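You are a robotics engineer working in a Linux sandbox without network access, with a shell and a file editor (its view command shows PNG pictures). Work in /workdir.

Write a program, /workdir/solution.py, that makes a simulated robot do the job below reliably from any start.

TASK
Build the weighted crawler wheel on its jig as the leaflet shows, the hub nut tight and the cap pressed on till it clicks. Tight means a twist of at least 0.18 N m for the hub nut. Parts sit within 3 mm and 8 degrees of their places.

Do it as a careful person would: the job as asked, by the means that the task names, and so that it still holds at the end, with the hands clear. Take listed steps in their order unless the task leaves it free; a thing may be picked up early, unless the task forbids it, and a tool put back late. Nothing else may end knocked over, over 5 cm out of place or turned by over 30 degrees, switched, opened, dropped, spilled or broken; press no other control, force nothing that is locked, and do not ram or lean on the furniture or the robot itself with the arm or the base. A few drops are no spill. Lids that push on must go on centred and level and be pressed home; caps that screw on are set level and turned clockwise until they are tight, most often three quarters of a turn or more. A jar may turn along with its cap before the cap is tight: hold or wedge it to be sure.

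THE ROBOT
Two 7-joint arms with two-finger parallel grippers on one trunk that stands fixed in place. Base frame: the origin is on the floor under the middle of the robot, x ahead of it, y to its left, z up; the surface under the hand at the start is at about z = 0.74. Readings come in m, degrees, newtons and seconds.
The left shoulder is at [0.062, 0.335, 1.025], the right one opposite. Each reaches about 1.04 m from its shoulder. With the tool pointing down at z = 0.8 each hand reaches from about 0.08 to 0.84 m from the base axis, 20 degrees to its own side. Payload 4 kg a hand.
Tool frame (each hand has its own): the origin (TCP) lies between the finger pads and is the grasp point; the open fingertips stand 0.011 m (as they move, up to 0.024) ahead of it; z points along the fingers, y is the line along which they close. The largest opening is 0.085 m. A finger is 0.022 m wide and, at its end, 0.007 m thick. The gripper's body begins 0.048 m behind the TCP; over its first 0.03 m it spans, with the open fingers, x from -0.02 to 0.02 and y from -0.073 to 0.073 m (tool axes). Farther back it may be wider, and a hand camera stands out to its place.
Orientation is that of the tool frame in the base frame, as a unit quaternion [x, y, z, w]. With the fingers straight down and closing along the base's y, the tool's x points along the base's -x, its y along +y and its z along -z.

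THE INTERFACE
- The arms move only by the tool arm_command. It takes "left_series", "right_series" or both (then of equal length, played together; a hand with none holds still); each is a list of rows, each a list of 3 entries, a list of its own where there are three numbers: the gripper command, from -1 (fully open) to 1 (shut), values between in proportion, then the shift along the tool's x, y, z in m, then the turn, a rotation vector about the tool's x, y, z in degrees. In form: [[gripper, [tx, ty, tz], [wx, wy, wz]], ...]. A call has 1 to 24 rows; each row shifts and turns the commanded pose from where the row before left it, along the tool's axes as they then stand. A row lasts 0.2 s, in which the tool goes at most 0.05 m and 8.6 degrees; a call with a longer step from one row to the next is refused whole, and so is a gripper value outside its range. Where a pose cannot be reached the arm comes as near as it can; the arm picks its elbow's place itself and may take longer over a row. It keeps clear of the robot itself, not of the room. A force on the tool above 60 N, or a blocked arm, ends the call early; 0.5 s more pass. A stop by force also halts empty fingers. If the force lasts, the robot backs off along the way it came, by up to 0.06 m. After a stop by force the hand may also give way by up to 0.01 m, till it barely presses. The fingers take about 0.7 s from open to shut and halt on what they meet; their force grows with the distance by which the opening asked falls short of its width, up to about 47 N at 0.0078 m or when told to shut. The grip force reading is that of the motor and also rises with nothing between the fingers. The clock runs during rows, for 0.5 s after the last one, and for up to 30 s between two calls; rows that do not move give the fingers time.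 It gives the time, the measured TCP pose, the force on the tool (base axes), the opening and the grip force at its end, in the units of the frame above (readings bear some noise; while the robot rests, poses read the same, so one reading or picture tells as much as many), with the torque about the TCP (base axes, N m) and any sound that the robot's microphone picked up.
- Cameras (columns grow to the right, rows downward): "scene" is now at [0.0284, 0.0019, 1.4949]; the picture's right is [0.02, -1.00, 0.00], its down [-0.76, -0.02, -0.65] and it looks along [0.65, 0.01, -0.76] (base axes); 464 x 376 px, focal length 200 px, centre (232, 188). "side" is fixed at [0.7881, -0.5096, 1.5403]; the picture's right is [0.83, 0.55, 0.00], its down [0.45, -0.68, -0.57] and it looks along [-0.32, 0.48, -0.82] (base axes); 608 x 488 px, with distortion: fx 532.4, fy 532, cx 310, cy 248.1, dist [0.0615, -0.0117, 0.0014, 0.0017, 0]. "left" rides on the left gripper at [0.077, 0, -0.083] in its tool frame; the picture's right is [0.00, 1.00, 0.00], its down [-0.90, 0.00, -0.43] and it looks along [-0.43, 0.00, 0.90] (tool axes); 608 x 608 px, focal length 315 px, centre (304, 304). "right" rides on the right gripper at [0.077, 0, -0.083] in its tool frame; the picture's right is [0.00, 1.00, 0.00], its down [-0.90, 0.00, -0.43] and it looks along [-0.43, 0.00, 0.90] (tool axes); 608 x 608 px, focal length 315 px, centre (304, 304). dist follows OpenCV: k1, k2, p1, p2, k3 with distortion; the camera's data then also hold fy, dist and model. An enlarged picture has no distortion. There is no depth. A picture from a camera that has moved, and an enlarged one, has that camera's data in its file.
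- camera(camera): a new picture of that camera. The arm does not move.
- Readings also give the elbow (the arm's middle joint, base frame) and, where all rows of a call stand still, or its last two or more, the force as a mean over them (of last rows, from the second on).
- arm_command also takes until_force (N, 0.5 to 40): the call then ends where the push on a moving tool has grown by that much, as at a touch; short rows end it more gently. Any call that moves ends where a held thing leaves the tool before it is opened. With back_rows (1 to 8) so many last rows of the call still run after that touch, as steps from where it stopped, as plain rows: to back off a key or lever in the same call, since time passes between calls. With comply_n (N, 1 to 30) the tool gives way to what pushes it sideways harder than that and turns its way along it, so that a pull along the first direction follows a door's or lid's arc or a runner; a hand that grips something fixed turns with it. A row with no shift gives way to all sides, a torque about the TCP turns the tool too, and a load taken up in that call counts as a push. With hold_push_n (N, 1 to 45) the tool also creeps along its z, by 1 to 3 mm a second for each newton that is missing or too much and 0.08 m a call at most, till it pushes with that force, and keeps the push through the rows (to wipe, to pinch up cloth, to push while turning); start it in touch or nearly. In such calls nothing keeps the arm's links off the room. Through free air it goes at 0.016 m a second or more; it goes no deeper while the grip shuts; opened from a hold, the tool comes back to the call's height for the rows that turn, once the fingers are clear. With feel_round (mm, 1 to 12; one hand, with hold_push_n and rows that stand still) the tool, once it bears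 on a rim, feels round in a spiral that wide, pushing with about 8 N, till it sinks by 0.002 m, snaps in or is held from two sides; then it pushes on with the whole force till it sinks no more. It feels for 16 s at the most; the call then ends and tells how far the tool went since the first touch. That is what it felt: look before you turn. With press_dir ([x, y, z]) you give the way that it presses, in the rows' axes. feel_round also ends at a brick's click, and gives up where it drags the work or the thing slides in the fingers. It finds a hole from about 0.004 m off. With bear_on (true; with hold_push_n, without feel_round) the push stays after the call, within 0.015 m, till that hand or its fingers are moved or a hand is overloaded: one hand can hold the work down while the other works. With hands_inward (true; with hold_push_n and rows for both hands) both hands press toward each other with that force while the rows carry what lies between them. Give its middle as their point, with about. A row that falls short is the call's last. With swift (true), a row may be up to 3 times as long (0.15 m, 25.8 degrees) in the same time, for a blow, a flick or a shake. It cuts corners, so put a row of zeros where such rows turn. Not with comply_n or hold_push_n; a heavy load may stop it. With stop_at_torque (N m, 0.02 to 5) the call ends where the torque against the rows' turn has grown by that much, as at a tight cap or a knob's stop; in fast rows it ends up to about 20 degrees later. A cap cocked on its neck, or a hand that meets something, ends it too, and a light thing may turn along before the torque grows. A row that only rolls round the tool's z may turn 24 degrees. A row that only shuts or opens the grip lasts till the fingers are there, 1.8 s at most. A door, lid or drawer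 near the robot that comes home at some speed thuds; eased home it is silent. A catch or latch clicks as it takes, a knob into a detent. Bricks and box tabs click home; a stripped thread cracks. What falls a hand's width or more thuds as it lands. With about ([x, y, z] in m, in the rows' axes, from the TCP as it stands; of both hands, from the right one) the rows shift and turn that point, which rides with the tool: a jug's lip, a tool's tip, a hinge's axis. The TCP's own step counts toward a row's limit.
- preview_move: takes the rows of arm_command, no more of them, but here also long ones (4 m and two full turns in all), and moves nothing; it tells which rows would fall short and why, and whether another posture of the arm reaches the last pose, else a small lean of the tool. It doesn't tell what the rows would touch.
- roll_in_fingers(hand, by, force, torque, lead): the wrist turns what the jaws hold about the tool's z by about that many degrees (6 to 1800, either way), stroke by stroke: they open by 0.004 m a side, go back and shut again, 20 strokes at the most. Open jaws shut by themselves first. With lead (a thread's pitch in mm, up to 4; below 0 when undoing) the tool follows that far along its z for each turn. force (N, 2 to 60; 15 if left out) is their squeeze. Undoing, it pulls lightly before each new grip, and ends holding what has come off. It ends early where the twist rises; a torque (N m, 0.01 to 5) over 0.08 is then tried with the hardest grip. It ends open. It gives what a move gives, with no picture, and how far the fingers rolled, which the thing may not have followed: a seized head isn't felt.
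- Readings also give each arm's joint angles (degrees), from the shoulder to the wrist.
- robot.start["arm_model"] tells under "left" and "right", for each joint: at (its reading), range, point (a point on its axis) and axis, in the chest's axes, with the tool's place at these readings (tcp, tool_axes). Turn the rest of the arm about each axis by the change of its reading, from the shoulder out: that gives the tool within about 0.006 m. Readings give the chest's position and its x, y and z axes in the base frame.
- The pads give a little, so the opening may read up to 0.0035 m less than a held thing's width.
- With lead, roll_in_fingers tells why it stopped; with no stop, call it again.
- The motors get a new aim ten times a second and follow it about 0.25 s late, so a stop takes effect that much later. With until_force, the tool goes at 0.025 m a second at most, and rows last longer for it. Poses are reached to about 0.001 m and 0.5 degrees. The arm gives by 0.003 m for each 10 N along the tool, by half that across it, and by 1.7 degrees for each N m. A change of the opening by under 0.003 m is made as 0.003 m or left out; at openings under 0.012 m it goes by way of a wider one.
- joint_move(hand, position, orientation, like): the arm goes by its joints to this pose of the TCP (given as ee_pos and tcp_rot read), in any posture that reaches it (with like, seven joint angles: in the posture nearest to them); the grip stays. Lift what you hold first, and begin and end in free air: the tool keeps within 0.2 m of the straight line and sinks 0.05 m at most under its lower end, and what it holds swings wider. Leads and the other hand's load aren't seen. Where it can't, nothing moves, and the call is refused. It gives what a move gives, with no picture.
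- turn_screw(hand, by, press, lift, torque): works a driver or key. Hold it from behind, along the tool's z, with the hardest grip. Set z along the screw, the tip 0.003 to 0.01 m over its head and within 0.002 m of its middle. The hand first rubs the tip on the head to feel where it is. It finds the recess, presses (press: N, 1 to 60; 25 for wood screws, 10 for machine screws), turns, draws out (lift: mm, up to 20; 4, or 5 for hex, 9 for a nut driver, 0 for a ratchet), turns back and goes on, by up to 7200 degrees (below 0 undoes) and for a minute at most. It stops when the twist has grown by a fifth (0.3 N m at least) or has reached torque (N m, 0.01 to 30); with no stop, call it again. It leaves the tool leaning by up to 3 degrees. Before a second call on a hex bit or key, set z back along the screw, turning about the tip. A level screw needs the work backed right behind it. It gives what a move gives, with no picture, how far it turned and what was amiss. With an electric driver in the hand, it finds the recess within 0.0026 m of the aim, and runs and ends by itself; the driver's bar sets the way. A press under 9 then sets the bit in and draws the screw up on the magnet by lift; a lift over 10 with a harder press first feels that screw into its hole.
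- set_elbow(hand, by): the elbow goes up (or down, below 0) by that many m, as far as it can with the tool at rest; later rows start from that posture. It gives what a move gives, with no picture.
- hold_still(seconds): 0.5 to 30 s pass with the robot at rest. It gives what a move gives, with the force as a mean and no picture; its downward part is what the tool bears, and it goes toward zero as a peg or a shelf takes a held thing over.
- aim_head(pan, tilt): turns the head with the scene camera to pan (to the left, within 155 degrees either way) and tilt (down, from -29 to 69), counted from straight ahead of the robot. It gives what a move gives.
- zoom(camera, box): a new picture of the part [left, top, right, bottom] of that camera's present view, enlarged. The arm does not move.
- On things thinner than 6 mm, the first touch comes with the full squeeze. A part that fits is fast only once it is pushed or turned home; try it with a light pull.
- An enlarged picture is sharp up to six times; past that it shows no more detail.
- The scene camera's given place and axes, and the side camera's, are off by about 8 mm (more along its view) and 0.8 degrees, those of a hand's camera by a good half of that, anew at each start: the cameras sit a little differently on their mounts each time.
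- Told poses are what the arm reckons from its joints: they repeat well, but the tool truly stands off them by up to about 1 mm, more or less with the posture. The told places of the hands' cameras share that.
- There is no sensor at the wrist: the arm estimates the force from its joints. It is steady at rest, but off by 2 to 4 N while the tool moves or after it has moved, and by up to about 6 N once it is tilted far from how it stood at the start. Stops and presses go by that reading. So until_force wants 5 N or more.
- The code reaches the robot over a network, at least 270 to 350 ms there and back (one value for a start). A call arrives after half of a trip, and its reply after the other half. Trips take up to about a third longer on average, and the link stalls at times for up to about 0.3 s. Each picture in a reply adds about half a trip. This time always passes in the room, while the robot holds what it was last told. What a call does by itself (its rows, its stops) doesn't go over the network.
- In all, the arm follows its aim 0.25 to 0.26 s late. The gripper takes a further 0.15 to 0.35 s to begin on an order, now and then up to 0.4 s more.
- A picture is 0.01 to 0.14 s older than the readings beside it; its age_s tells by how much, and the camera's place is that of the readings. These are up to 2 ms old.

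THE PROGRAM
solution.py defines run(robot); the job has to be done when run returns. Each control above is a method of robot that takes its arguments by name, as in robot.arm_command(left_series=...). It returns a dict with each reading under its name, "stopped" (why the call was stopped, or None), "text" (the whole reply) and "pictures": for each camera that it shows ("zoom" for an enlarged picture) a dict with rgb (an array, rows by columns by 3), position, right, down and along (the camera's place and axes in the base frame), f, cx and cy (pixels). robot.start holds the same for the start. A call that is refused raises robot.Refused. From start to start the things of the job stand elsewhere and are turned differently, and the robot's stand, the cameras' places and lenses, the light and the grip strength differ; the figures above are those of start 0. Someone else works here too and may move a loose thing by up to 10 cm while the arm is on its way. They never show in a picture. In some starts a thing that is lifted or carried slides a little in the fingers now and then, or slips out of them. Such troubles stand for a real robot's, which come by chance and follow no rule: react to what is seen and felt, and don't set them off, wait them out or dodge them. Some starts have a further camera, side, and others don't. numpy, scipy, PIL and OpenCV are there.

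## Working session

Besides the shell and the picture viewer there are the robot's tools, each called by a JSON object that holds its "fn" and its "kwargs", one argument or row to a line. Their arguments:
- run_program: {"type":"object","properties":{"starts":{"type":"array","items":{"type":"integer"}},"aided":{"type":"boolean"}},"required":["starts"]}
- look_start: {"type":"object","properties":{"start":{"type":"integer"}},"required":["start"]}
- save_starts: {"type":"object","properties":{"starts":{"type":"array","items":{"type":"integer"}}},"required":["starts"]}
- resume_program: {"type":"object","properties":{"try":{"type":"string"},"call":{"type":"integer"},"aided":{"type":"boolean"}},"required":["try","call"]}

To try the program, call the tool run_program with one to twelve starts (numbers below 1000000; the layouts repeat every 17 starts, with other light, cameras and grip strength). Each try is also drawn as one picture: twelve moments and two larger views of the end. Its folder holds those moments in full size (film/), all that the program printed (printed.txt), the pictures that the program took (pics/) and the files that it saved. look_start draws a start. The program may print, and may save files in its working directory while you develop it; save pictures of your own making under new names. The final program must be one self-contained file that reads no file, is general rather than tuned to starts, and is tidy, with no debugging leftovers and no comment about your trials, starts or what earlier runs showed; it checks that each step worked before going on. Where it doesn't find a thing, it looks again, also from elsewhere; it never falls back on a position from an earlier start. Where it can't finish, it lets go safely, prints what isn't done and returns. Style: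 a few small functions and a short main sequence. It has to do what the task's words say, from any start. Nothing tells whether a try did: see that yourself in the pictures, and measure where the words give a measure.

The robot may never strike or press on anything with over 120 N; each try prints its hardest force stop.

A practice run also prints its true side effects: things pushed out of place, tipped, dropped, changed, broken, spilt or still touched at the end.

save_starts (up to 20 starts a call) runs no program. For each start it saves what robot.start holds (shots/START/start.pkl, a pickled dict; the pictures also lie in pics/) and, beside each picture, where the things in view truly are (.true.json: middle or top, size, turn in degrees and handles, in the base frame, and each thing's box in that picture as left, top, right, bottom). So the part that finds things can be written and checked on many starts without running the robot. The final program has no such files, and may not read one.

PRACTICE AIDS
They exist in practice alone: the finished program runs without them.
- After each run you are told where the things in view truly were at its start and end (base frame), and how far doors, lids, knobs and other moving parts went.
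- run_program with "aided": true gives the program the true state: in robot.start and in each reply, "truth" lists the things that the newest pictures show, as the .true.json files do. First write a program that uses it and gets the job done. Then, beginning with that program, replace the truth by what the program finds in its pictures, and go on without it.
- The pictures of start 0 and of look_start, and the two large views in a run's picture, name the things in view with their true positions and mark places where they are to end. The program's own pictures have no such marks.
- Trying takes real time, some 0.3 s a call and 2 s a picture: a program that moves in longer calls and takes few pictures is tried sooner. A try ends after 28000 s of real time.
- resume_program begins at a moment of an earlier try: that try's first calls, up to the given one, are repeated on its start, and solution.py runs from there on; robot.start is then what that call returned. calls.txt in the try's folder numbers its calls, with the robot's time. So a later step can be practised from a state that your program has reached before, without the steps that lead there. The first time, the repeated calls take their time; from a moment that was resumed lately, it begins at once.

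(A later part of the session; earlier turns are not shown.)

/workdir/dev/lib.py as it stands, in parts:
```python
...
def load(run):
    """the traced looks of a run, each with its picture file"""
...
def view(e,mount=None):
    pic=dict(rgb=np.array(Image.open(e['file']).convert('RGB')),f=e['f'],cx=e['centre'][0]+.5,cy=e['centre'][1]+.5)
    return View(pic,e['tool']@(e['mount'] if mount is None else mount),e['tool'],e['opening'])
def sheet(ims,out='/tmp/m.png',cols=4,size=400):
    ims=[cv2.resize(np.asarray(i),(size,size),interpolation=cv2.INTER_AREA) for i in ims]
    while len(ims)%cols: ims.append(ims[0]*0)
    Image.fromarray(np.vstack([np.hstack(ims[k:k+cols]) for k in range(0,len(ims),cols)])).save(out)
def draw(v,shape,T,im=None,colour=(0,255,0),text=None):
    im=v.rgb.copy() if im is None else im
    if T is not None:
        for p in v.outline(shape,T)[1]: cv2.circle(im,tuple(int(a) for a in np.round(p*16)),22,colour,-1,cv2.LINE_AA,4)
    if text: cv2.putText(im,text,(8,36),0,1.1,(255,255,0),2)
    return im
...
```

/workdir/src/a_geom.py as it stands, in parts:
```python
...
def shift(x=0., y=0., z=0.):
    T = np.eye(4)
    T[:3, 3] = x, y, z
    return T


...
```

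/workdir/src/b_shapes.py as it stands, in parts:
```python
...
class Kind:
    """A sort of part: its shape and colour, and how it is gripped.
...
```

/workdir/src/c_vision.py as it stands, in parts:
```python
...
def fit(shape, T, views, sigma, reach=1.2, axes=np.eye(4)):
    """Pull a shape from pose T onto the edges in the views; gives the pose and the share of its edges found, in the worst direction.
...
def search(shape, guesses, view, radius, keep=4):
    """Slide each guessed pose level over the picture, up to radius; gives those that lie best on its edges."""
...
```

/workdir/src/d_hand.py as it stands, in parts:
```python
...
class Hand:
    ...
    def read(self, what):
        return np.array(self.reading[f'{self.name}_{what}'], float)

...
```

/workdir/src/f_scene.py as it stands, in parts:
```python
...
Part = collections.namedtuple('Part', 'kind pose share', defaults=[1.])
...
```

```bash
cd /workdir && ls runs && grep -n "PICK hub washer" -A70 runs/009_start25/trace.txt | cut -c1-420
```

```text
002_start0
003_start0
004_start0
005_start0
006_start0
006_start14
006_start5
007_start14
007_start17
007_start18
007_start19
007_start20
007_start21
007_start22
007_start23
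007_start24
007_start25
007_start26
007_start27
008_start14
008_start25
009_start14
009_start25
111:PICK hub washer left t=554 cost 1.8 lean 0/1/0 held [ 0.   -0.   25.83] stretch 575/675 roll 150/55 goal [ 0.  0. 44.]
112-     [l t=556] grip 31.9   F [ 0.5 -1.2  0.3] p [561.7  42.7 850.4] w 30.8
113-   fit#50 pick WASHER v[103, 104] share 0.83 at [557.65  54.04 750.32] tilt 0.7 d [ 0.43 -0.05  0.28] r [-0.23  0.26  0.01]
114-     [l t=561] {'until_force': 12}   F [ 0.4 -0.5 -0.1] p [557.2  53.1 772.4] w 30.8
115-     [l t=563] grip 10.9   F [ 0.6 -0.5  0.2] p [557.4  53.  772.8] w 19.2
116-   fit#51 check_load WASHER v[105] share 0.70 at [665.41  54.57 861.39] tilt 0.8 d [-0.08 -0.33  0.13] r [-0.32  0.75  0.  ]
117-   fit#52 check_jig STUD v[106] share 0.74 at [665.59  54.71 815.04] tilt 0.0 d [ 0.38 -0.51  0.  ] r [0. 0. 0.]
118-   fit#53 check_load WASHER v[107] share 0.63 at [665.44  54.88 840.47] tilt 0.3 d [ 0.01 -0.   -0.07] r [-0.02 -0.27  0.  ]
119-     [l t=576] {'until_force': 8}   F [-0.9  0.4  2. ] p [664.8  54.1 825.8] w 19.2
120-  GAP -0.13
121-     [l t=578] grip 24.9   F [ 1.1  0.  -0.7] p [665.6  54.4 824. ] w 25.2
122-   fit#54 release WASHER v[108] share 0.83 at [665.68  54.82 803.08] tilt 0.3 d [ 0.1   0.1  -0.46] r [ 0.23 -0.16 -0.  ]
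123-   fit#55 inspect NUT v[111, 112] share 0.79 at [627.32 -70.59 751.34] tilt 1.2 d [ 0.12 -0.17 -0.09] r [0.74 0.18 0.02]
124-PICK hub nut left t=589 cost 1.5 lean 0/1/0 held [ 0.   -0.   27.03] stretch 698/676 roll 81/55 goal [ 0.  0. 51.]
125-     [l t=591] grip 37.6   F [ 0.9  0.7 -0.1] p [620.7 -77.9 856.4] w 37.2
126-   fit#56 pick NUT v[112, 113] share 0.80 at [627.37 -70.65 751.58] tilt 1.5 d [ 0.05 -0.06  0.24] r [0.52 0.06 0.01]
127-     [l t=598] {'until_force': 12}   F [0.4 0.4 0.4] p [625.6 -70.5 770.9] w 37.2
128-     [l t=600] grip 16.6   F [ 0.7 -0.6  1. ] p [625.9 -70.1 771.3] w 26.0
129-   fit#57 check_load NUT v[114] share 0.84 at [666.05  55.14 866.13] tilt 1.1 d [ 0.83 -0.34 -2.  ] r [ 0.91  0.34 -0.  ]
130-   fit#58 check_jig STUD v[115] share 0.71 at [665.67  54.77 815.04] tilt 0.0 d [ 0.46 -0.46  0.  ] r [ 0.  0. -0.]
131-   fit#59 check_load NUT v[116] share 0.89 at [665.29  55.45 843.15] tilt 1.1 d [ 0.3   0.   -0.37] r [0.13 1.08 0.  ]
132-     [l t=611] {'until_force': 8} stopped in row 10 (left hand): the force on the tool changed by as much as was asked; the commanded pose now lies on the row's line, as far along as the tool got  F [-0.1  0.9 -0.4] p [665.5  54.  836.9] w 26.0
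133-  GAP 5.17
134-t: 672.7
135-left_ee_pos: [0.6644, 0.0525, 0.8394]
136-left_tcp_rot: [0.095, 0.995, 0.012, 0.006]
137-left_wrist_force: [0.8, -0.4, 0.1]
138-left_mean force: [0.8, -0.42, -0.16]
139-left_moment: [0.06, 0.14, 0.22]
140-left_opening: 0.0384
141-left_finger_force: 0.1
142-left_joint angles: [15.8, 62.5, -29.1, 46.2, 27.9, 76.3, 153.5]
143-left_elbow: [0.4201, 0.2339, 1.222]
144-right_ee_pos: [0.3012, -0.2961, 1.0288]
145-right_tcp_rot: [0.43, 0.903, 0.001, 0.001]
146-right_wrist_force: [0.8, -1.0, -0.3]
147-right_mean force: [0.86, -0.99, -0.31]
148-right_moment: [0.07, 0.33, -0.03]
149-right_opening: 0.0248
150-right_finger_force: 0.1
151-right_joint angles: [0.2, -7.3, -6.4, 116.5, -0.9, 70.6, 122.8]
152-right_elbow: [0.0061, -0.336, 1.4419]
153-chest position: [0.0, -0.0, 1.0248]
154-chest axes: [[1.0, 0.0, 0.0], [0.0, 1.0, 0.0], [0.0, 0.0, 1.0]]
155-head pan, tilt: [0.1, 49.9]
156-fingers rolled: 760.0
157-strokes: 5
158-     [l t=673] roll  ['fingers rolled: 760.0'] F [ 0.8 -0.4  0.1] p [664.4  52.5 839.4] w 38.4
159-
160-     [l t=720] roll the grip shut on nothing ['fingers rolled: 370.0'] F [ 0.3 -0.1  0. ] p [664.3  52.  846.9] w 0.0
161-     [l t=722] grip 30.6   F [ 1.3 -0.4 -0.7] p [664.5  51.9 846.9] w 30.8
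162-   fit#60 release NUT v[119] share 0.79 at [665.92  54.59 815.01] tilt 0.8 d [ 0.25 -0.18  2.47] r [ 0.61  0.54 -0.  ]
163-   fit#61 inspect CAP v[122, 123] share 0.85 at [ 704.55 -120.76  752.26] tilt 0.2 d [-0.32 -0.2  -0.08] r [-0.07  1.35 -0.03]
164-PICK hub cap right t=744 cost 3.2 lean 8/8/8 held [ 0.49  0.   27.98] stretch 696/697 roll 246/46 goal [ 0.  0. 62.]
165-     [r t=747] grip 26.0   F [ 0.2 -2.8 -0.3] p [ 709.5 -113.7  850.2] w 24.8
166-   fit#62 pick CAP v[123, 124] share 0.88 at [ 704.48 -120.99  751.83] tilt 0.3 d [-0.07 -0.22 -0.44] r [ 0.12 -0.07 -0.  ]
167-     [r t=753] {'until_force': 12}   F [ 0.9 -2.1  1.1] p [ 703.7 -118.3  773.2] w 24.8
168-     [r t=754] grip 5.0   F [ 1.2 -2.3  1.5] p [ 703.8 -118.2  773.5] w 14.0
169-   fit#63 check_load CAP v[125] share 0.69 at [665.87  55.41 864.98] tilt 0.2 d [ 0.23 -0.2  -0.09] r [-0.04  0.36  0.01]
170-   fit#64 check_jig STUD v[126] share 0.52 at [665.63  54.19 815.47] tilt 0.0 d [ 0.2  -1.1  -0.01] r [0. 0. 0.]
171-   fit#65 check_load CAP v[127] share 0.62 at [665.33  54.68 843.25] tilt 0.4 d [-0.33 -0.02  0.38] r [ 0.17 -0.38 -0.02]
172-     [r t=770] {'until_force': 8}   F [-1.5 -3.1  3.5] p [664.6  50.8 847.3] w 14.0
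173-  GAP 0.78
174-     [r t=772] {'hold_push_n': 30}   F [ -9.3 -10.2  27.9] p [665.6  52.1 847. ] w 14.0
175-t: 771.9
176-left_ee_pos: [0.2997, 0.2947, 1.0305]
177-left_tcp_rot: [-0.429, 0.903, 0.001, 0.0]
178-left_wrist_force: [-0.3, 1.3, 0.1]
179-left_mean force: [-0.2, 1.2, 0.06]
180-left_moment: [-0.22, 0.03, 0.08]
181-left_opening: 0.0308
```

```bash
cd /workdir && grep -n "PICK hub nut" -A48 runs/009_start14/trace.txt | cut -c1-330; ls runs/009_start14 runs/009_start14/film; cat runs/009_start14/printed.txt
```

```text
125:PICK hub nut left t=599 cost 2.4 lean 0/9/0 held [ 0.    0.   28.53] stretch 506/595 roll 140/48 goal [-0.  0. 51.]
126-     [l t=601] grip 37.6   F [ 1.4  0.4 -0.5] p [497.8 -14.4 857.6] w 37.9
127-   fit#55 pick NUT v[113, 114] share 0.74 at [492.43   0.79 746.59] tilt 9.2 d [-0.01 -0.11  0.  ] r [-0.1  -0.17 -0.03]
128-     [l t=606] {'until_force': 12}   F [-0.1  0.8 -0.3] p [489.9   1.  769. ] w 37.9
129-     [l t=608] grip 16.6   F [-0.1  0.7 -0.5] p [489.9   1.  769.1] w 25.6
130-   fit#56 check_load NUT v[115] share 0.82 at [614.99 155.48 862.74] tilt 0.3 d [ 0.44 -0.23  0.01] r [ 0.22 -0.18  0.  ]
131-   fit#57 check_jig STUD v[116] share 0.77 at [614.1  155.54 815.25] tilt 0.0 d [-0.57 -0.02  0.  ] r [0. 0. 0.]
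132-   fit#58 check_load NUT v[117] share 0.81 at [614.49 155.51 843.06] tilt 0.2 d [ 0.02 -0.01 -0.04] r [ 0.13 -0.12  0.  ]
133-     [l t=619] {'until_force': 8} stopped in row 10 (left hand): the force on the tool changed by as much as was asked; the commanded pose now lies on the row's line, as far along as the tool got  F [-1.   1.1  0.9] p [615.1 155.1 839.6] w 25.6
134-  GAP 3.86
135-t: 679.6
136-left_ee_pos: [0.6148, 0.1546, 0.8379]
137-left_tcp_rot: [0.174, 0.985, 0.004, 0.0]
138-left_wrist_force: [0.4, -0.6, 0.0]
139-left_mean force: [0.4, -0.34, 0.14]
140-left_moment: [0.08, 0.09, -0.01]
141-left_opening: 0.0384
142-left_finger_force: 0.0
143-left_joint angles: [-1.8, 54.8, -41.4, 71.8, 36.7, 66.5, 158.2]
144-left_elbow: [0.401, 0.348, 1.2709]
145-right_ee_pos: [0.2993, -0.2946, 1.0298]
146-right_tcp_rot: [0.431, 0.902, -0.002, 0.001]
147-right_wrist_force: [-1.0, -0.8, 0.3]
148-right_mean force: [-0.98, -0.83, 0.33]
149-right_moment: [0.16, -0.02, -0.06]
150-right_opening: 0.0172
151-right_finger_force: 0.2
152-right_joint angles: [18.2, -7.9, 8.4, 116.8, 1.5, 71.0, 118.5]
153-right_elbow: [0.008, -0.353, 1.442]
154-chest position: [0.0, 0.0001, 1.0249]
155-chest axes: [[1.0, 0.0, 0.0], [0.0, 1.0, 0.0], [0.0, 0.0, 1.0]]
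156-head pan, tilt: [0.0, 50.0]
157-fingers rolled: 770.0
158-strokes: 5
159-     [l t=680] roll  ['fingers rolled: 770.0'] F [ 0.4 -0.6  0. ] p [614.8 154.6 837.9] w 38.4
160-
161-     [l t=740] roll  ['fingers rolled: 730.0'] F [ 0.6 -0.9  0.9] p [615.9 154.4 837.4] w 37.9
162-
163-     [l t=810] roll the twist at the wrist rose to the torque asked for ['fingers rolled: 658.0'] F [-1.  -0.2  0.5] p [615.6 155.6 837. ] w 37.9
164-     [l t=812] grip 30.6   F [-1.2 -0.5  0.6] p [615.6 155.5 837. ] w 31.2
165-   fit#59 release NUT v[121] share 0.87 at [613.89 155.32 811.54] tilt 0.3 d [-0.22 -0.21 -1.21] r [-0.17 -0.23  0.  ]
166-   fit#60 inspect CAP v[124, 125] share 0.92 at [692.39 164.66 752.05] tilt 0.1 d [-0.03  0.04 -0.14] r [-0.99  1.21  0.  ]
167-PICK hub cap left t=824 cost 2.3 lean 0/0/0 held [ 0.   -0.   27.98] stretch 657/597 roll 210/48 goal [-0.  0. 62.]
168-     [l t=827] grip 26.0   F [ 1.  -0.1 -0.1] p [703.2 152.  862.7] w 26.0
169-   fit#61 pick CAP v[125, 126] share 0.92 at [692.53 164.52 752.01] tilt 0.2 d [ 0.14 -0.14 -0.04] r [-0.01 -0.25  0.  ]
170-     [l t=834] {'until_force': 12}   F [0.4 1.7 0.8] p [693.6 164.6 774.5] w 26.0
171-     [l t=836] grip 5.0   F [-1.1  1.1  2.8] p [693.8 164.5 775. ] w 14.0
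172-     [l t=844] grip 5.0   F [-0.1  1.   0.1] p [615.6 155.4 885.9] w 14.0
173-   fit#62 check_load CAP v[127] share 0.65 at [615.72 156.04 863.61] tilt 0.9 d [-0.61 -0.17  0.82] r [-0.88  0.24  0.  ]
runs/009_start14:
calls.txt
film
film.png
log.pkl
pics
printed.txt
solution.py
sums.pkl
trace.txt

runs/009_start14/film:
00_0s.png
01_25s.png
02_64s.png
03_91s.png
04_140s.png
05_178s.png
06_255s.png
07_315s.png
08_441s.png
09_544s.png
10_810s.png
11_866s.png
```

```bash
cd /workdir && grep -h "release\|check_load\|check_jig\|GAP" runs/009_start14/trace.txt runs/009_start25/trace.txt | cut -c1-140; tail -32 runs/009_start14/trace.txt | grep -v "^left\|^right\|^chest\|^head" | cut -c1-250; grep -n "until_force': 8" runs/009_start14/trace.txt | tail -1 | cut -c1-300
```

```text
   fit#2 check_load INNER v[30] share 0.73 at [572.93 131.73 831.46] tilt 2.6 d [-0.8  -0.52  1.05] r [-1.52  2.24  0.81]
   fit#3 check_jig PEG v[31] share 0.95 at [614.53 155.41 763.74] tilt 0.0 d [-0.14 -0.14 -0.01] r [ 0.   -0.    0.01]
   fit#4 check_load INNER v[32] share 0.74 at [614.79 155.48 811.87] tilt 0.7 d [-0.01 -0.07 -0.16] r [-0.14  0.66 -0.05]
  GAP -1.00
   fit#5 release INNER v[33] share 0.78 at [614.65 155.47 789.04] tilt 0.2 d [ 0.12  0.06 -0.7 ] r [-0.06 -0.21  0.5 ]
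   fit#8 check_load WEIGHT v[39] share 0.72 at [632.72 155.79 815.01] tilt 0.4 d [-0.48 -0.22  0.38] r [-0.48 -0.13 -0.  ]
   fit#9 check_jig INNER v[40] share 0.60 at [614.74 155.67 789.75] tilt 0.0 d [ 0.07  0.11 -0.  ] r [ 0.   -0.   -0.02]
   fit#10 check_load WEIGHT v[41] share 0.72 at [633.51 155.76 795.59] tilt 0.2 d [-0.09 -0.    0.15] r [-0.02  0.12 -0.  ]
  GAP -2.77
   fit#11 release WEIGHT v[42] share 0.20 at [633.98 155.24 771.48] tilt 0.5 d [ 0.24 -0.44 -1.76] r [-0.11  0.5  -0.  ]
   fit#14 check_load WEIGHT v[48] share 0.84 at [596.55 156.24 818.93] tilt 0.9 d [ 2.01 -0.31 -1.76] r [0.25 0.5  0.03]
   fit#15 check_jig INNER v[49] share 0.76 at [614.87 155.6  789.74] tilt 0.0 d [ 0.2   0.04 -0.01] r [-0.    0.   -0.04]
   fit#16 check_load WEIGHT v[50] share 0.78 at [596.28 155.42 795.11] tilt 0.2 d [ 0.11 -0.   -0.18] r [-0.07 -0.07 -0.01]
  GAP -1.65
   fit#17 release WEIGHT v[51] share 0.50 at [596.53 155.39 774.85] tilt 1.7 d [ 0.66 -0.2   1.61] r [0.77 1.52 0.  ]
   fit#20 check_load WEIGHT v[57] share 0.73 at [615.11 175.32 816.11] tilt 0.2 d [-0.12 -0.29  0.33] r [-0.16 -0.06 -0.  ]
   fit#21 check_jig INNER v[58] share 0.68 at [614.95 155.44 789.74] tilt 0.0 d [ 0.28 -0.12 -0.  ] r [0.   0.   0.01]
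   fit#22 check_load WEIGHT v[59] share 0.60 at [614.43 174.35 794.96] tilt 0.3 d [-0.14 -0.    0.15] r [-0.03 -0.08 -0.  ]
  GAP -2.31
   fit#23 release WEIGHT v[60] share 0.47 at [614.71 174.28 772.89] tilt 1.0 d [-0.23 -0.16 -0.35] r [1.01 0.12 0.  ]
   fit#26 check_load WEIGHT v[66] share 0.48 at [614.93 136.99 815.45] tilt 1.7 d [-0.3  -0.23  0.68] r [ 1.6   0.17 -0.23]
   fit#27 check_jig INNER v[67] share 0.72 at [614.89 155.88 790.56] tilt 0.0 d [-0.   -0.14 -0.01] r [ 0.   -0.    0.09]
   fit#28 check_load WEIGHT v[68] share 0.53 at [615.   136.78 796.12] tilt 0.2 d [ 0.02  0.   -0.03] r [ 0.    0.04 -0.  ]
  GAP -2.34
   fit#29 release WEIGHT v[69] share 0.93 at [614.57 136.96 771.31] tilt 0.8 d [-0.37  0.08 -2.75] r [-0.76 -0.37  0.  ]
   fit#32 check_load RING v[75] share 0.77 at [651.05 176.29 865.83] tilt 0.4 d [-0.31 -0.23 -0.46] r [-0.1  -0.57 -0.  ]
   fit#33 check_jig INNER v[76] share 0.76 at [615.02 155.33 789.74] tilt 0.0 d [ 0.34 -0.23 -0.01] r [ 0.   -0.   -0.05]
   fit#34 check_load RING v[77] share 0.78 at [614.99 155.3  844.43] tilt 0.3 d [-0.   -0.04 -0.01] r [-0.09  0.06 -0.  ]
  GAP -1.54
   fit#35 release RING v[78] share 0.80 at [614.73 155.39 775.09] tilt 0.4 d [-0.29  0.07 -2.15] r [ 0.14 -0.34  0.  ]
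   fit#38 check_load TYRE v[84] share 0.71 at [558.05 123.35 880.58] tilt 0.4 d [ 0.61 -0.37  0.35] r [-0.15 -0.2   0.  ]
   fit#39 check_jig STUD v[85] share 0.84 at [614.4  155.29 815.25] tilt 0.0 d [-0.27 -0.27 -0.  ] r [ 0. -0.  0.]
   fit#40 check_load TYRE v[86] share 0.72 at [614.42 154.82 858.91] tilt 0.2 d [-0.   -0.02  0.04] r [-0.04  0.09  0.  ]
  GAP -0.83
   fit#41 release TYRE v[87] share 0.71 at [615.02 154.94 780.14] tilt 0.7 d [ 0.62 -0.36 -2.11] r [ 0.24  0.69 -0.  ]
   fit#44 check_load OUTER v[93] share 0.59 at [655.84 179.15 871.67] tilt 4.6 d [-1.47 -0.27 -2.12] r [ 0.32 -4.13  0.02]
   fit#45 check_jig STUD v[94] share 0.84 at [614.79 155.14 815.24] tilt 0.0 d [ 0.12 -0.42 -0.  ] r [-0.  0.  0.]
   fit#46 check_load OUTER v[95] share 0.56 at [614.54 155.05 848.44] tilt 1.0 d [ 0.18  0.   -0.15] r [-0.03  0.96 -0.  ]
  GAP -1.75
   fit#47 release OUTER v[96] share 0.86 at [613.02 154.99 794.5 ] tilt 0.1 d [-1.77 -0.15 -1.74] r [ 0.09 -0.04 -0.01]
   fit#50 check_load WASHER v[106] share 0.71 at [615.37 155.59 862.12] tilt 0.1 d [-0.29 -0.28  0.3 ] r [ 0.15  0.22 -0.07]
   fit#51 check_jig STUD v[107] share 0.14 at [614.02 155.1  815.25] tilt 0.0 d [-0.65 -0.46 -0.  ] r [-0. -0. -0.]
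   fit#52 check_load WASHER v[108] share 0.66 at [614.28 155.33 840.5 ] tilt 0.2 d [ 0.03 -0.   -0.02] r [ 0.03  0.06 -0.01]
  GAP 21.12
   fit#53 release WASHER v[109] share 0.69 at [614.28 155.63 802.75] tilt 0.7 d [-0.39  0.07 -1.  ] r [ 0.37 -0.58 -0.  ]
   fit#56 check_load NUT v[115] share 0.82 at [614.99 155.48 862.74] tilt 0.3 d [ 0.44 -0.23  0.01] r [ 0.22 -0.18  0.  ]
   fit#57 check_jig STUD v[116] share 0.77 at [614.1  155.54 815.25] tilt 0.0 d [-0.57 -0.02  0.  ] r [0. 0. 0.]
   fit#58 check_load NUT v[117] share 0.81 at [614.49 155.51 843.06] tilt 0.2 d [ 0.02 -0.01 -0.04] r [ 0.13 -0.12  0.  ]
  GAP 3.86
   fit#59 release NUT v[121] share 0.87 at [613.89 155.32 811.54] tilt 0.3 d [-0.22 -0.21 -1.21] r [-0.17 -0.23  0.  ]
   fit#62 check_load CAP v[127] share 0.65 at [615.72 156.04 863.61] tilt 0.9 d [-0.61 -0.17  0.82] r [-0.88  0.24  0.  ]
   fit#63 check_jig STUD v[128] share 0.79 at [614.08 155.32 815.24] tilt 0.0 d [-0.59 -0.24 -0.01] r [ 0.  0. -0.]
   fit#64 check_load CAP v[129] share 0.63 at [614.19 155.36 842.96] tilt 0.9 d [-0.28  0.02  0.29] r [-0.23 -0.56  0.  ]
  GAP 1.07
   fit#65 release CAP v[131] share 0.86 at [614.84 155.02 824.23] tilt 0.1 d [ 0.77 -0.3  -0.01] r [ 0.05  0.1  -0.  ]
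   fit#2 check_load INNER v[30] share 0.74 at [664.66 103.15 832.37] tilt 0.2 d [ 0.5  -0.37 -0.04] r [-0.38 -0.01 -0.02]
   fit#3 check_jig PEG v[31] share 0.95 at [665.32  55.18 763.54] tilt 0.0 d [ 0.12 -0.05  0.  ] r [ 0. -0.  0.]
   fit#4 check_load INNER v[32] share 0.75 at [665.62  54.93 811.66] tilt 0.3 d [ 0.05 -0.   -0.2 ] r [ 0.03  0.31 -0.04]
  GAP -0.58
   fit#5 release INNER v[33] share 0.65 at [665.61  55.54 788.67] tilt 0.2 d [ 0.29  0.36 -0.88] r [-0.08  0.15 -0.03]
   fit#8 check_load WEIGHT v[39] share 0.79 at [684.25  55.92 815.3 ] tilt 1.2 d [ 0.13 -0.22 -0.09] r [-1.21 -0.    0.  ]
   fit#9 check_jig INNER v[40] share 0.73 at [665.59  55.15 789.54] tilt 0.0 d [ 0.38 -0.07  0.  ] r [ 0.   -0.    0.04]
   fit#10 check_load WEIGHT v[41] share 0.75 at [684.59  54.84 795.07] tilt 0.1 d [-0.02  0.    0.03] r [-0.02  0.03 -0.  ]
  GAP -1.97
   fit#11 release WEIGHT v[42] share 0.87 at [684.46  55.24 771.94] tilt 0.4 d [-0.13  0.12 -1.1 ] r [-0.29 -0.29  0.  ]
   fit#14 check_load WEIGHT v[48] share 0.67 at [645.06  56.07 815.51] tilt 0.4 d [-0.09 -0.14  0.3 ] r [-0.24  0.32  0.  ]
   fit#15 check_jig INNER v[49] share 0.67 at [665.59  55.2  789.97] tilt 0.0 d [ 0.16 -0.09 -0.01] r [0.   0.   0.02]
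   fit#16 check_load WEIGHT v[50] share 0.51 at [647.46  54.21 795.21] tilt 0.6 d [ 0.01  0.01 -0.03] r [-0.14  0.09  0.  ]
  GAP -2.84
   fit#17 release WEIGHT v[51] share 0.37 at [646.89  55.73 772.76] tilt 0.8 d [ 0.29  0.52 -0.71] r [-0.1   0.76  0.  ]
   fit#20 check_load WEIGHT v[57] share 0.77 at [666.27  36.21 816.9 ] tilt 0.9 d [-0.52 -0.18 -0.07] r [-0.77 -0.18 -0.  ]
   fit#21 check_jig INNER v[58] share 0.68 at [665.77  55.31 789.97] tilt 0.0 d [ 0.34  0.02 -0.01] r [-0.   -0.   -0.01]
   fit#22 check_load WEIGHT v[59] share 0.75 at [665.13  36.34 794.99] tilt 0.2 d [ 0.02  0.01 -0.03] r [-0.05 -0.   -0.  ]
  GAP -2.56
   fit#23 release WEIGHT v[60] share 0.64 at [665.47  36.36 773.66] tilt 3.8 d [-0.3   0.05  0.18] r [-3.34  1.84  0.  ]
   fit#26 check_load WEIGHT v[66] share 0.83 at [666.37  73.36 819.41] tilt 0.4 d [ 1.4  -0.29 -2.4 ] r [-0.32  0.26  0.  ]
   fit#27 check_jig INNER v[67] share 0.69 at [665.64  55.12 789.54] tilt 0.0 d [ 0.44 -0.1  -0.  ] r [-0.    0.01 -0.05]
   fit#28 check_load WEIGHT v[68] share 0.55 at [665.95  73.92 794.8 ] tilt 0.1 d [ 0.28 -0.03 -0.4 ] r [ 0.12 -0.04  0.  ]
  GAP -0.85
   fit#29 release WEIGHT v[69] share 0.51 at [665.81  73.89 773.27] tilt 0.5 d [ 0.14 -0.23  0.23] r [ 0.51 -0.17  0.  ]
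   fit#32 check_load RING v[75] share 0.84 at [686.89  91.62 865.3 ] tilt 0.1 d [-0.32 -0.34  1.37] r [-0.19 -0.13 -0.06]
   fit#33 check_jig INNER v[76] share 0.84 at [665.05  55.2  789.53] tilt 0.0 d [-0.16 -0.03 -0.01] r [ 0.01 -0.   -0.09]
   fit#34 check_load RING v[77] share 0.84 at [664.35  55.82 843.39] tilt 0.3 d [-0.01  0.    0.06] r [ 0.02 -0.1   0.01]
  GAP -0.22
   fit#35 release RING v[78] share 0.68 at [665.73  55.27 777.7 ] tilt 1.0 d [0.68 0.06 0.67] r [ 0.79 -0.68  0.  ]
   fit#38 check_load TYRE v[84] share 0.78 at [722.72  87.6  879.29] tilt 0.5 d [ 0.73 -0.66  0.11] r [ 0.66 -0.53 -0.  ]
   fit#39 check_jig STUD v[85] share 0.93 at [665.2   55.15 815.04] tilt 0.0 d [-0.01 -0.07 -0.  ] r [0. 0. 0.]
   fit#40 check_load TYRE v[86] share 0.81 at [665.35  54.72 859.07] tilt 0.1 d [-0.02 -0.   -0.  ] r [-0.05 -0.   -0.01]
  GAP -0.92
   fit#41 release TYRE v[87] share 0.89 at [664.53  55.83 781.16] tilt 0.1 d [-0.66  0.68 -0.88] r [ 0.06 -0.1   0.  ]
   fit#45 check_load OUTER v[96] share 0.80 at [676.75 100.04 867.61] tilt 0.6 d [ 0.11 -0.18  0.14] r [-0.12 -0.54  0.01]
   fit#46 check_jig STUD v[97] share 0.71 at [665.68  55.36 815.48] tilt 0.0 d [ 0.25  0.07 -0.  ] r [0. 0. 0.]
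   fit#47 check_load OUTER v[98] share 0.76 at [666.95  56.95 848.79] tilt 0.4 d [ 0.05 -0.   -0.06] r [-0.01  0.06  0.  ]
  GAP -2.72
   fit#48 release OUTER v[99] share 0.87 at [665.57  54.82 794.63] tilt 0.3 d [-0.1  -0.54 -1.85] r [0.23 0.11 0.  ]
   fit#51 check_load WASHER v[105] share 0.70 at [665.41  54.57 861.39] tilt 0.8 d [-0.08 -0.33  0.13] r [-0.32  0.75  0.  ]
   fit#52 check_jig STUD v[106] share 0.74 at [665.59  54.71 815.04] tilt 0.0 d [ 0.38 -0.51  0.  ] r [0. 0. 0.]
   fit#53 check_load WASHER v[107] share 0.63 at [665.44  54.88 840.47] tilt 0.3 d [ 0.01 -0.   -0.07] r [-0.02 -0.27  0.  ]
  GAP -0.13
   fit#54 release WASHER v[108] share 0.83 at [665.68  54.82 803.08] tilt 0.3 d [ 0.1   0.1  -0.46] r [ 0.23 -0.16 -0.  ]
   fit#57 check_load NUT v[114] share 0.84 at [666.05  55.14 866.13] tilt 1.1 d [ 0.83 -0.34 -2.  ] r [ 0.91  0.34 -0.  ]
   fit#58 check_jig STUD v[115] share 0.71 at [665.67  54.77 815.04] tilt 0.0 d [ 0.46 -0.46  0.  ] r [ 0.  0. -0.]
   fit#59 check_load NUT v[116] share 0.89 at [665.29  55.45 843.15] tilt 1.1 d [ 0.3   0.   -0.37] r [0.13 1.08 0.  ]
  GAP 5.17
   fit#60 release NUT v[119] share 0.79 at [665.92  54.59 815.01] tilt 0.8 d [ 0.25 -0.18  2.47] r [ 0.61  0.54 -0.  ]
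   fit#63 check_load CAP v[125] share 0.69 at [665.87  55.41 864.98] tilt 0.2 d [ 0.23 -0.2  -0.09] r [-0.04  0.36  0.01]
   fit#64 check_jig STUD v[126] share 0.52 at [665.63  54.19 815.47] tilt 0.0 d [ 0.2  -1.1  -0.01] r [0. 0. 0.]
   fit#65 check_load CAP v[127] share 0.62 at [665.33  54.68 843.25] tilt 0.4 d [-0.33 -0.02  0.38] r [ 0.17 -0.38 -0.02]
  GAP 0.78
   fit#66 release CAP v[129] share 0.10 at [666.24  53.94 825.81] tilt 10.2 d [ 0.62 -0.26  1.33] r [ 9.77 -3.05 -0.04]
   fit#63 check_jig STUD v[128] share 0.79 at [614.08 155.32 815.24] tilt 0.0 d [-0.59 -0.24 -0.01] r [ 0.  0. -0.]
   fit#64 check_load CAP v[129] share 0.63 at [614.19 155.36 842.96] tilt 0.9 d [-0.28  0.02  0.29] r [-0.23 -0.56  0.  ]
     [l t=851] {'until_force': 8} stopped in row 6 (left hand): the force on the tool changed by as much as was asked; the commanded pose now lies on the row's line, as far along as the tool got  F [-0.2  0.7  2.2] p [613.9 155.9 848.4] w 14.0
  GAP 1.07
     [l t=854] {'hold_push_n': 30}  ['heard: snap'] F [-10.5   5.3  31. ] p [614.5 155.5 846.2] w 14.0
t: 853.6
heard: snap
     [l t=856] grip 19.0   F [ 0.3  0.8 -0.2] p [614.5 155.5 846.3] w 19.2
   fit#65 release CAP v[131] share 0.86 at [614.84 155.02 824.23] tilt 0.1 d [ 0.77 -0.3  -0.01] r [ 0.05  0.1  -0.  ]
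max left elbow y [0.3829, 80.8] cpu 65
176:     [l t=851] {'until_force': 8} stopped in row 6 (left hand): the force on the tool changed by as much as was asked; the commanded pose now lies on the row's line, as far along as the tool got  F [-0.2  0.7  2.2] p [613.9 155.9 848.4] w 14.0
```

```bash
cd /workdir && cat > /tmp/t5.py <<'E'
exec(open('/workdir/dev/lib.py').read())
ims=[]
for run in ('009_start14','009_start25'):
    d=load(run)
    for i,f in enumerate(d['fits']):
        if f['who']!='release': continue
        v=view(d['log'][f['views'][-1]]); sh=globals()[f['shape']]
        v.blockers=[Part(Kind('',globals()[n],0,0,0,0),T) for n,T in f['blockers']]
        dz={'INNER':-.5,'WEIGHT':-2.5,'RING':-.5,'TYRE':-1.5,'OUTER':-1.5,'WASHER':-1.5,'NUT':-1.5,'CAP':-.5}[f['shape']]
        T=shift(z=dz)@f['T']; out=[]
        for h in (0,3,6,10):
            G=shift(z=h)@T
            r=max((fit(sh,g,[v],[.5,.5,.5,2,2,3],1) for g in [G]+search(sh,[G],v,2,1)),key=lambda r:r[1])
            out.append('%.2f %s'%(r[1],(r[0]-T)[:3,3].round(1)))
            if h==0 and f['shape']=='WEIGHT': ims.append(draw(v,sh,r[0],text='%.2f'%r[1]))
        print(run[-2:],f['shape'],*out)
sheet(ims,size=380)
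E
python3 /tmp/t5.py
```

```text
14 INNER 0.78 [ 0.3  0.1 -0.1] 0.59 [1.1 0.6 2.6] 0.37 [2.1 1.2 5.9] 0.24 [ 2.1  1.2 10. ]
14 WEIGHT 0.88 [ 0.9 -0.5 -0.1] 0.77 [ 2.6 -0.4  2.6] 0.53 [ 2.4 -0.2  5.9] 0.27 [ 1.4 -0.5 10. ]
14 WEIGHT 0.83 [ 0.3 -0.4 -0.2] 0.76 [ 1.3 -0.4  2.7] 0.30 [ 2.  -0.1  6. ] 0.49 [ 1.9 -0.1  9.9]
14 WEIGHT 0.85 [ 0.3 -0.4 -0.2] 0.73 [-0.8 -2.   2.8] 0.53 [-0.5 -2.5  5.9] 0.22 [-0.2 -0.5  9.9]
14 WEIGHT 0.93 [-0.3 -0.1 -0.1] 0.78 [-0.6 -2.3  2.6] 0.56 [-0.5 -2.7  5.7] 0.20 [-0.4 -0.8 10. ]
14 RING 0.77 [-0.5 -0.2 -0.8] 0.38 [-2.5 -1.5  2.8] 0.22 [-2.  -2.2  5.9] 0.31 [ 0.3  0.  10.1]
14 TYRE 0.74 [ 1.4 -0.4 -0.4] 0.37 [ 3.7 -1.4  2.8] 0.18 [ 4.5 -1.5  5.9] 0.17 [ 4.7 -1.  10. ]
14 OUTER 0.86 [-1.9 -0.2 -0.1] 0.47 [-3.3 -1.   2.4] 0.26 [-2.2 -0.5  6. ] 0.18 [-0.1  0.1 10. ]
14 WASHER 0.68 [-0.1  0.3  0.2] 0.60 [-2.5 -1.1  3. ] 0.21 [-0.1  0.2  6.1] 0.18 [-2.6 -1.2  9.9]
14 NUT 0.86 [-0.1 -0.2  0.1] 0.63 [-1.7 -1.1  2.8] 0.31 [-2.3 -1.4  5.9] 0.16 [-0.9 -0.5 10.1]
14 CAP 0.88 [ 1.2 -0.  -0.1] 0.58 [-0.6 -1.3  2.8] 0.30 [-2.1 -1.6  5.9] 0.23 [ 0.7 -0.3 10.2]
25 INNER 0.61 [ 0.2  0.1 -0.1] 0.51 [ 0.2 -0.7  2.8] 0.39 [-0.1 -1.4  5.9] 0.28 [-0.1 -2.3 10. ]
25 WEIGHT 0.87 [-0.5  0.1  0.4] 0.85 [0.5 0.1 2.5] 0.69 [2.6 0.2 5.6] 0.26 [0.7 0.1 9.8]
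25 WEIGHT 0.63 [ 0.6  0.4 -0.2] 0.53 [1.6 0.5 3.1] 0.41 [2.4 0.7 6. ] 0.11 [ 0.2  0.  10. ]
25 WEIGHT 0.89 [-0.3  0.  -0.2] 0.77 [0.4 1.8 2.7] 0.56 [1.3 3.  5.6] 0.28 [0.7 2.2 9.9]
25 WEIGHT 0.84 [0.  0.7 0.1] 0.82 [ 0.1 -0.9  2.7] 0.53 [ 0.3 -2.   5.9] 0.32 [ 0.  -0.2 10. ]
25 RING 0.84 [ 1.1  0.7 -0.2] 0.54 [ 0.6 -0.3  2.5] 0.35 [-0.3 -0.1  5.9] 0.31 [-1.8 -0.7 10.1]
25 TYRE 0.89 [-0.5  0.8  0.5] 0.53 [-2.6  0.9  2.6] 0.29 [-4.8  0.1  5.5] 0.13 [-3.7  0.3 10. ]
25 OUTER 0.87 [-0.1 -0.5 -0.3] 0.33 [-0.8 -3.   2.8] 0.27 [-0.7 -2.3  6. ] 0.20 [-0.4 -1.4 10.1]
25 WASHER 0.75 [0.5 0.3 0.3] 0.77 [-0.5 -0.1  2.3] 0.54 [-2.3 -1.4  5.7] 0.27 [-0.9 -0.5  9.9]
25 NUT 0.41 [-2.1  0.8  0.4] 0.77 [-0.2  0.1  3.3] 0.74 [ 1.3 -0.7  5.8] 0.43 [ 2.4 -0.8  9.9]
25 CAP 0.75 [1.5 2.9 0.5] 0.75 [0.9 0.6 2.8] 0.33 [ 0.1 -2.3  5.8] 0.13 [ 1.1 -3.1 10. ]
```

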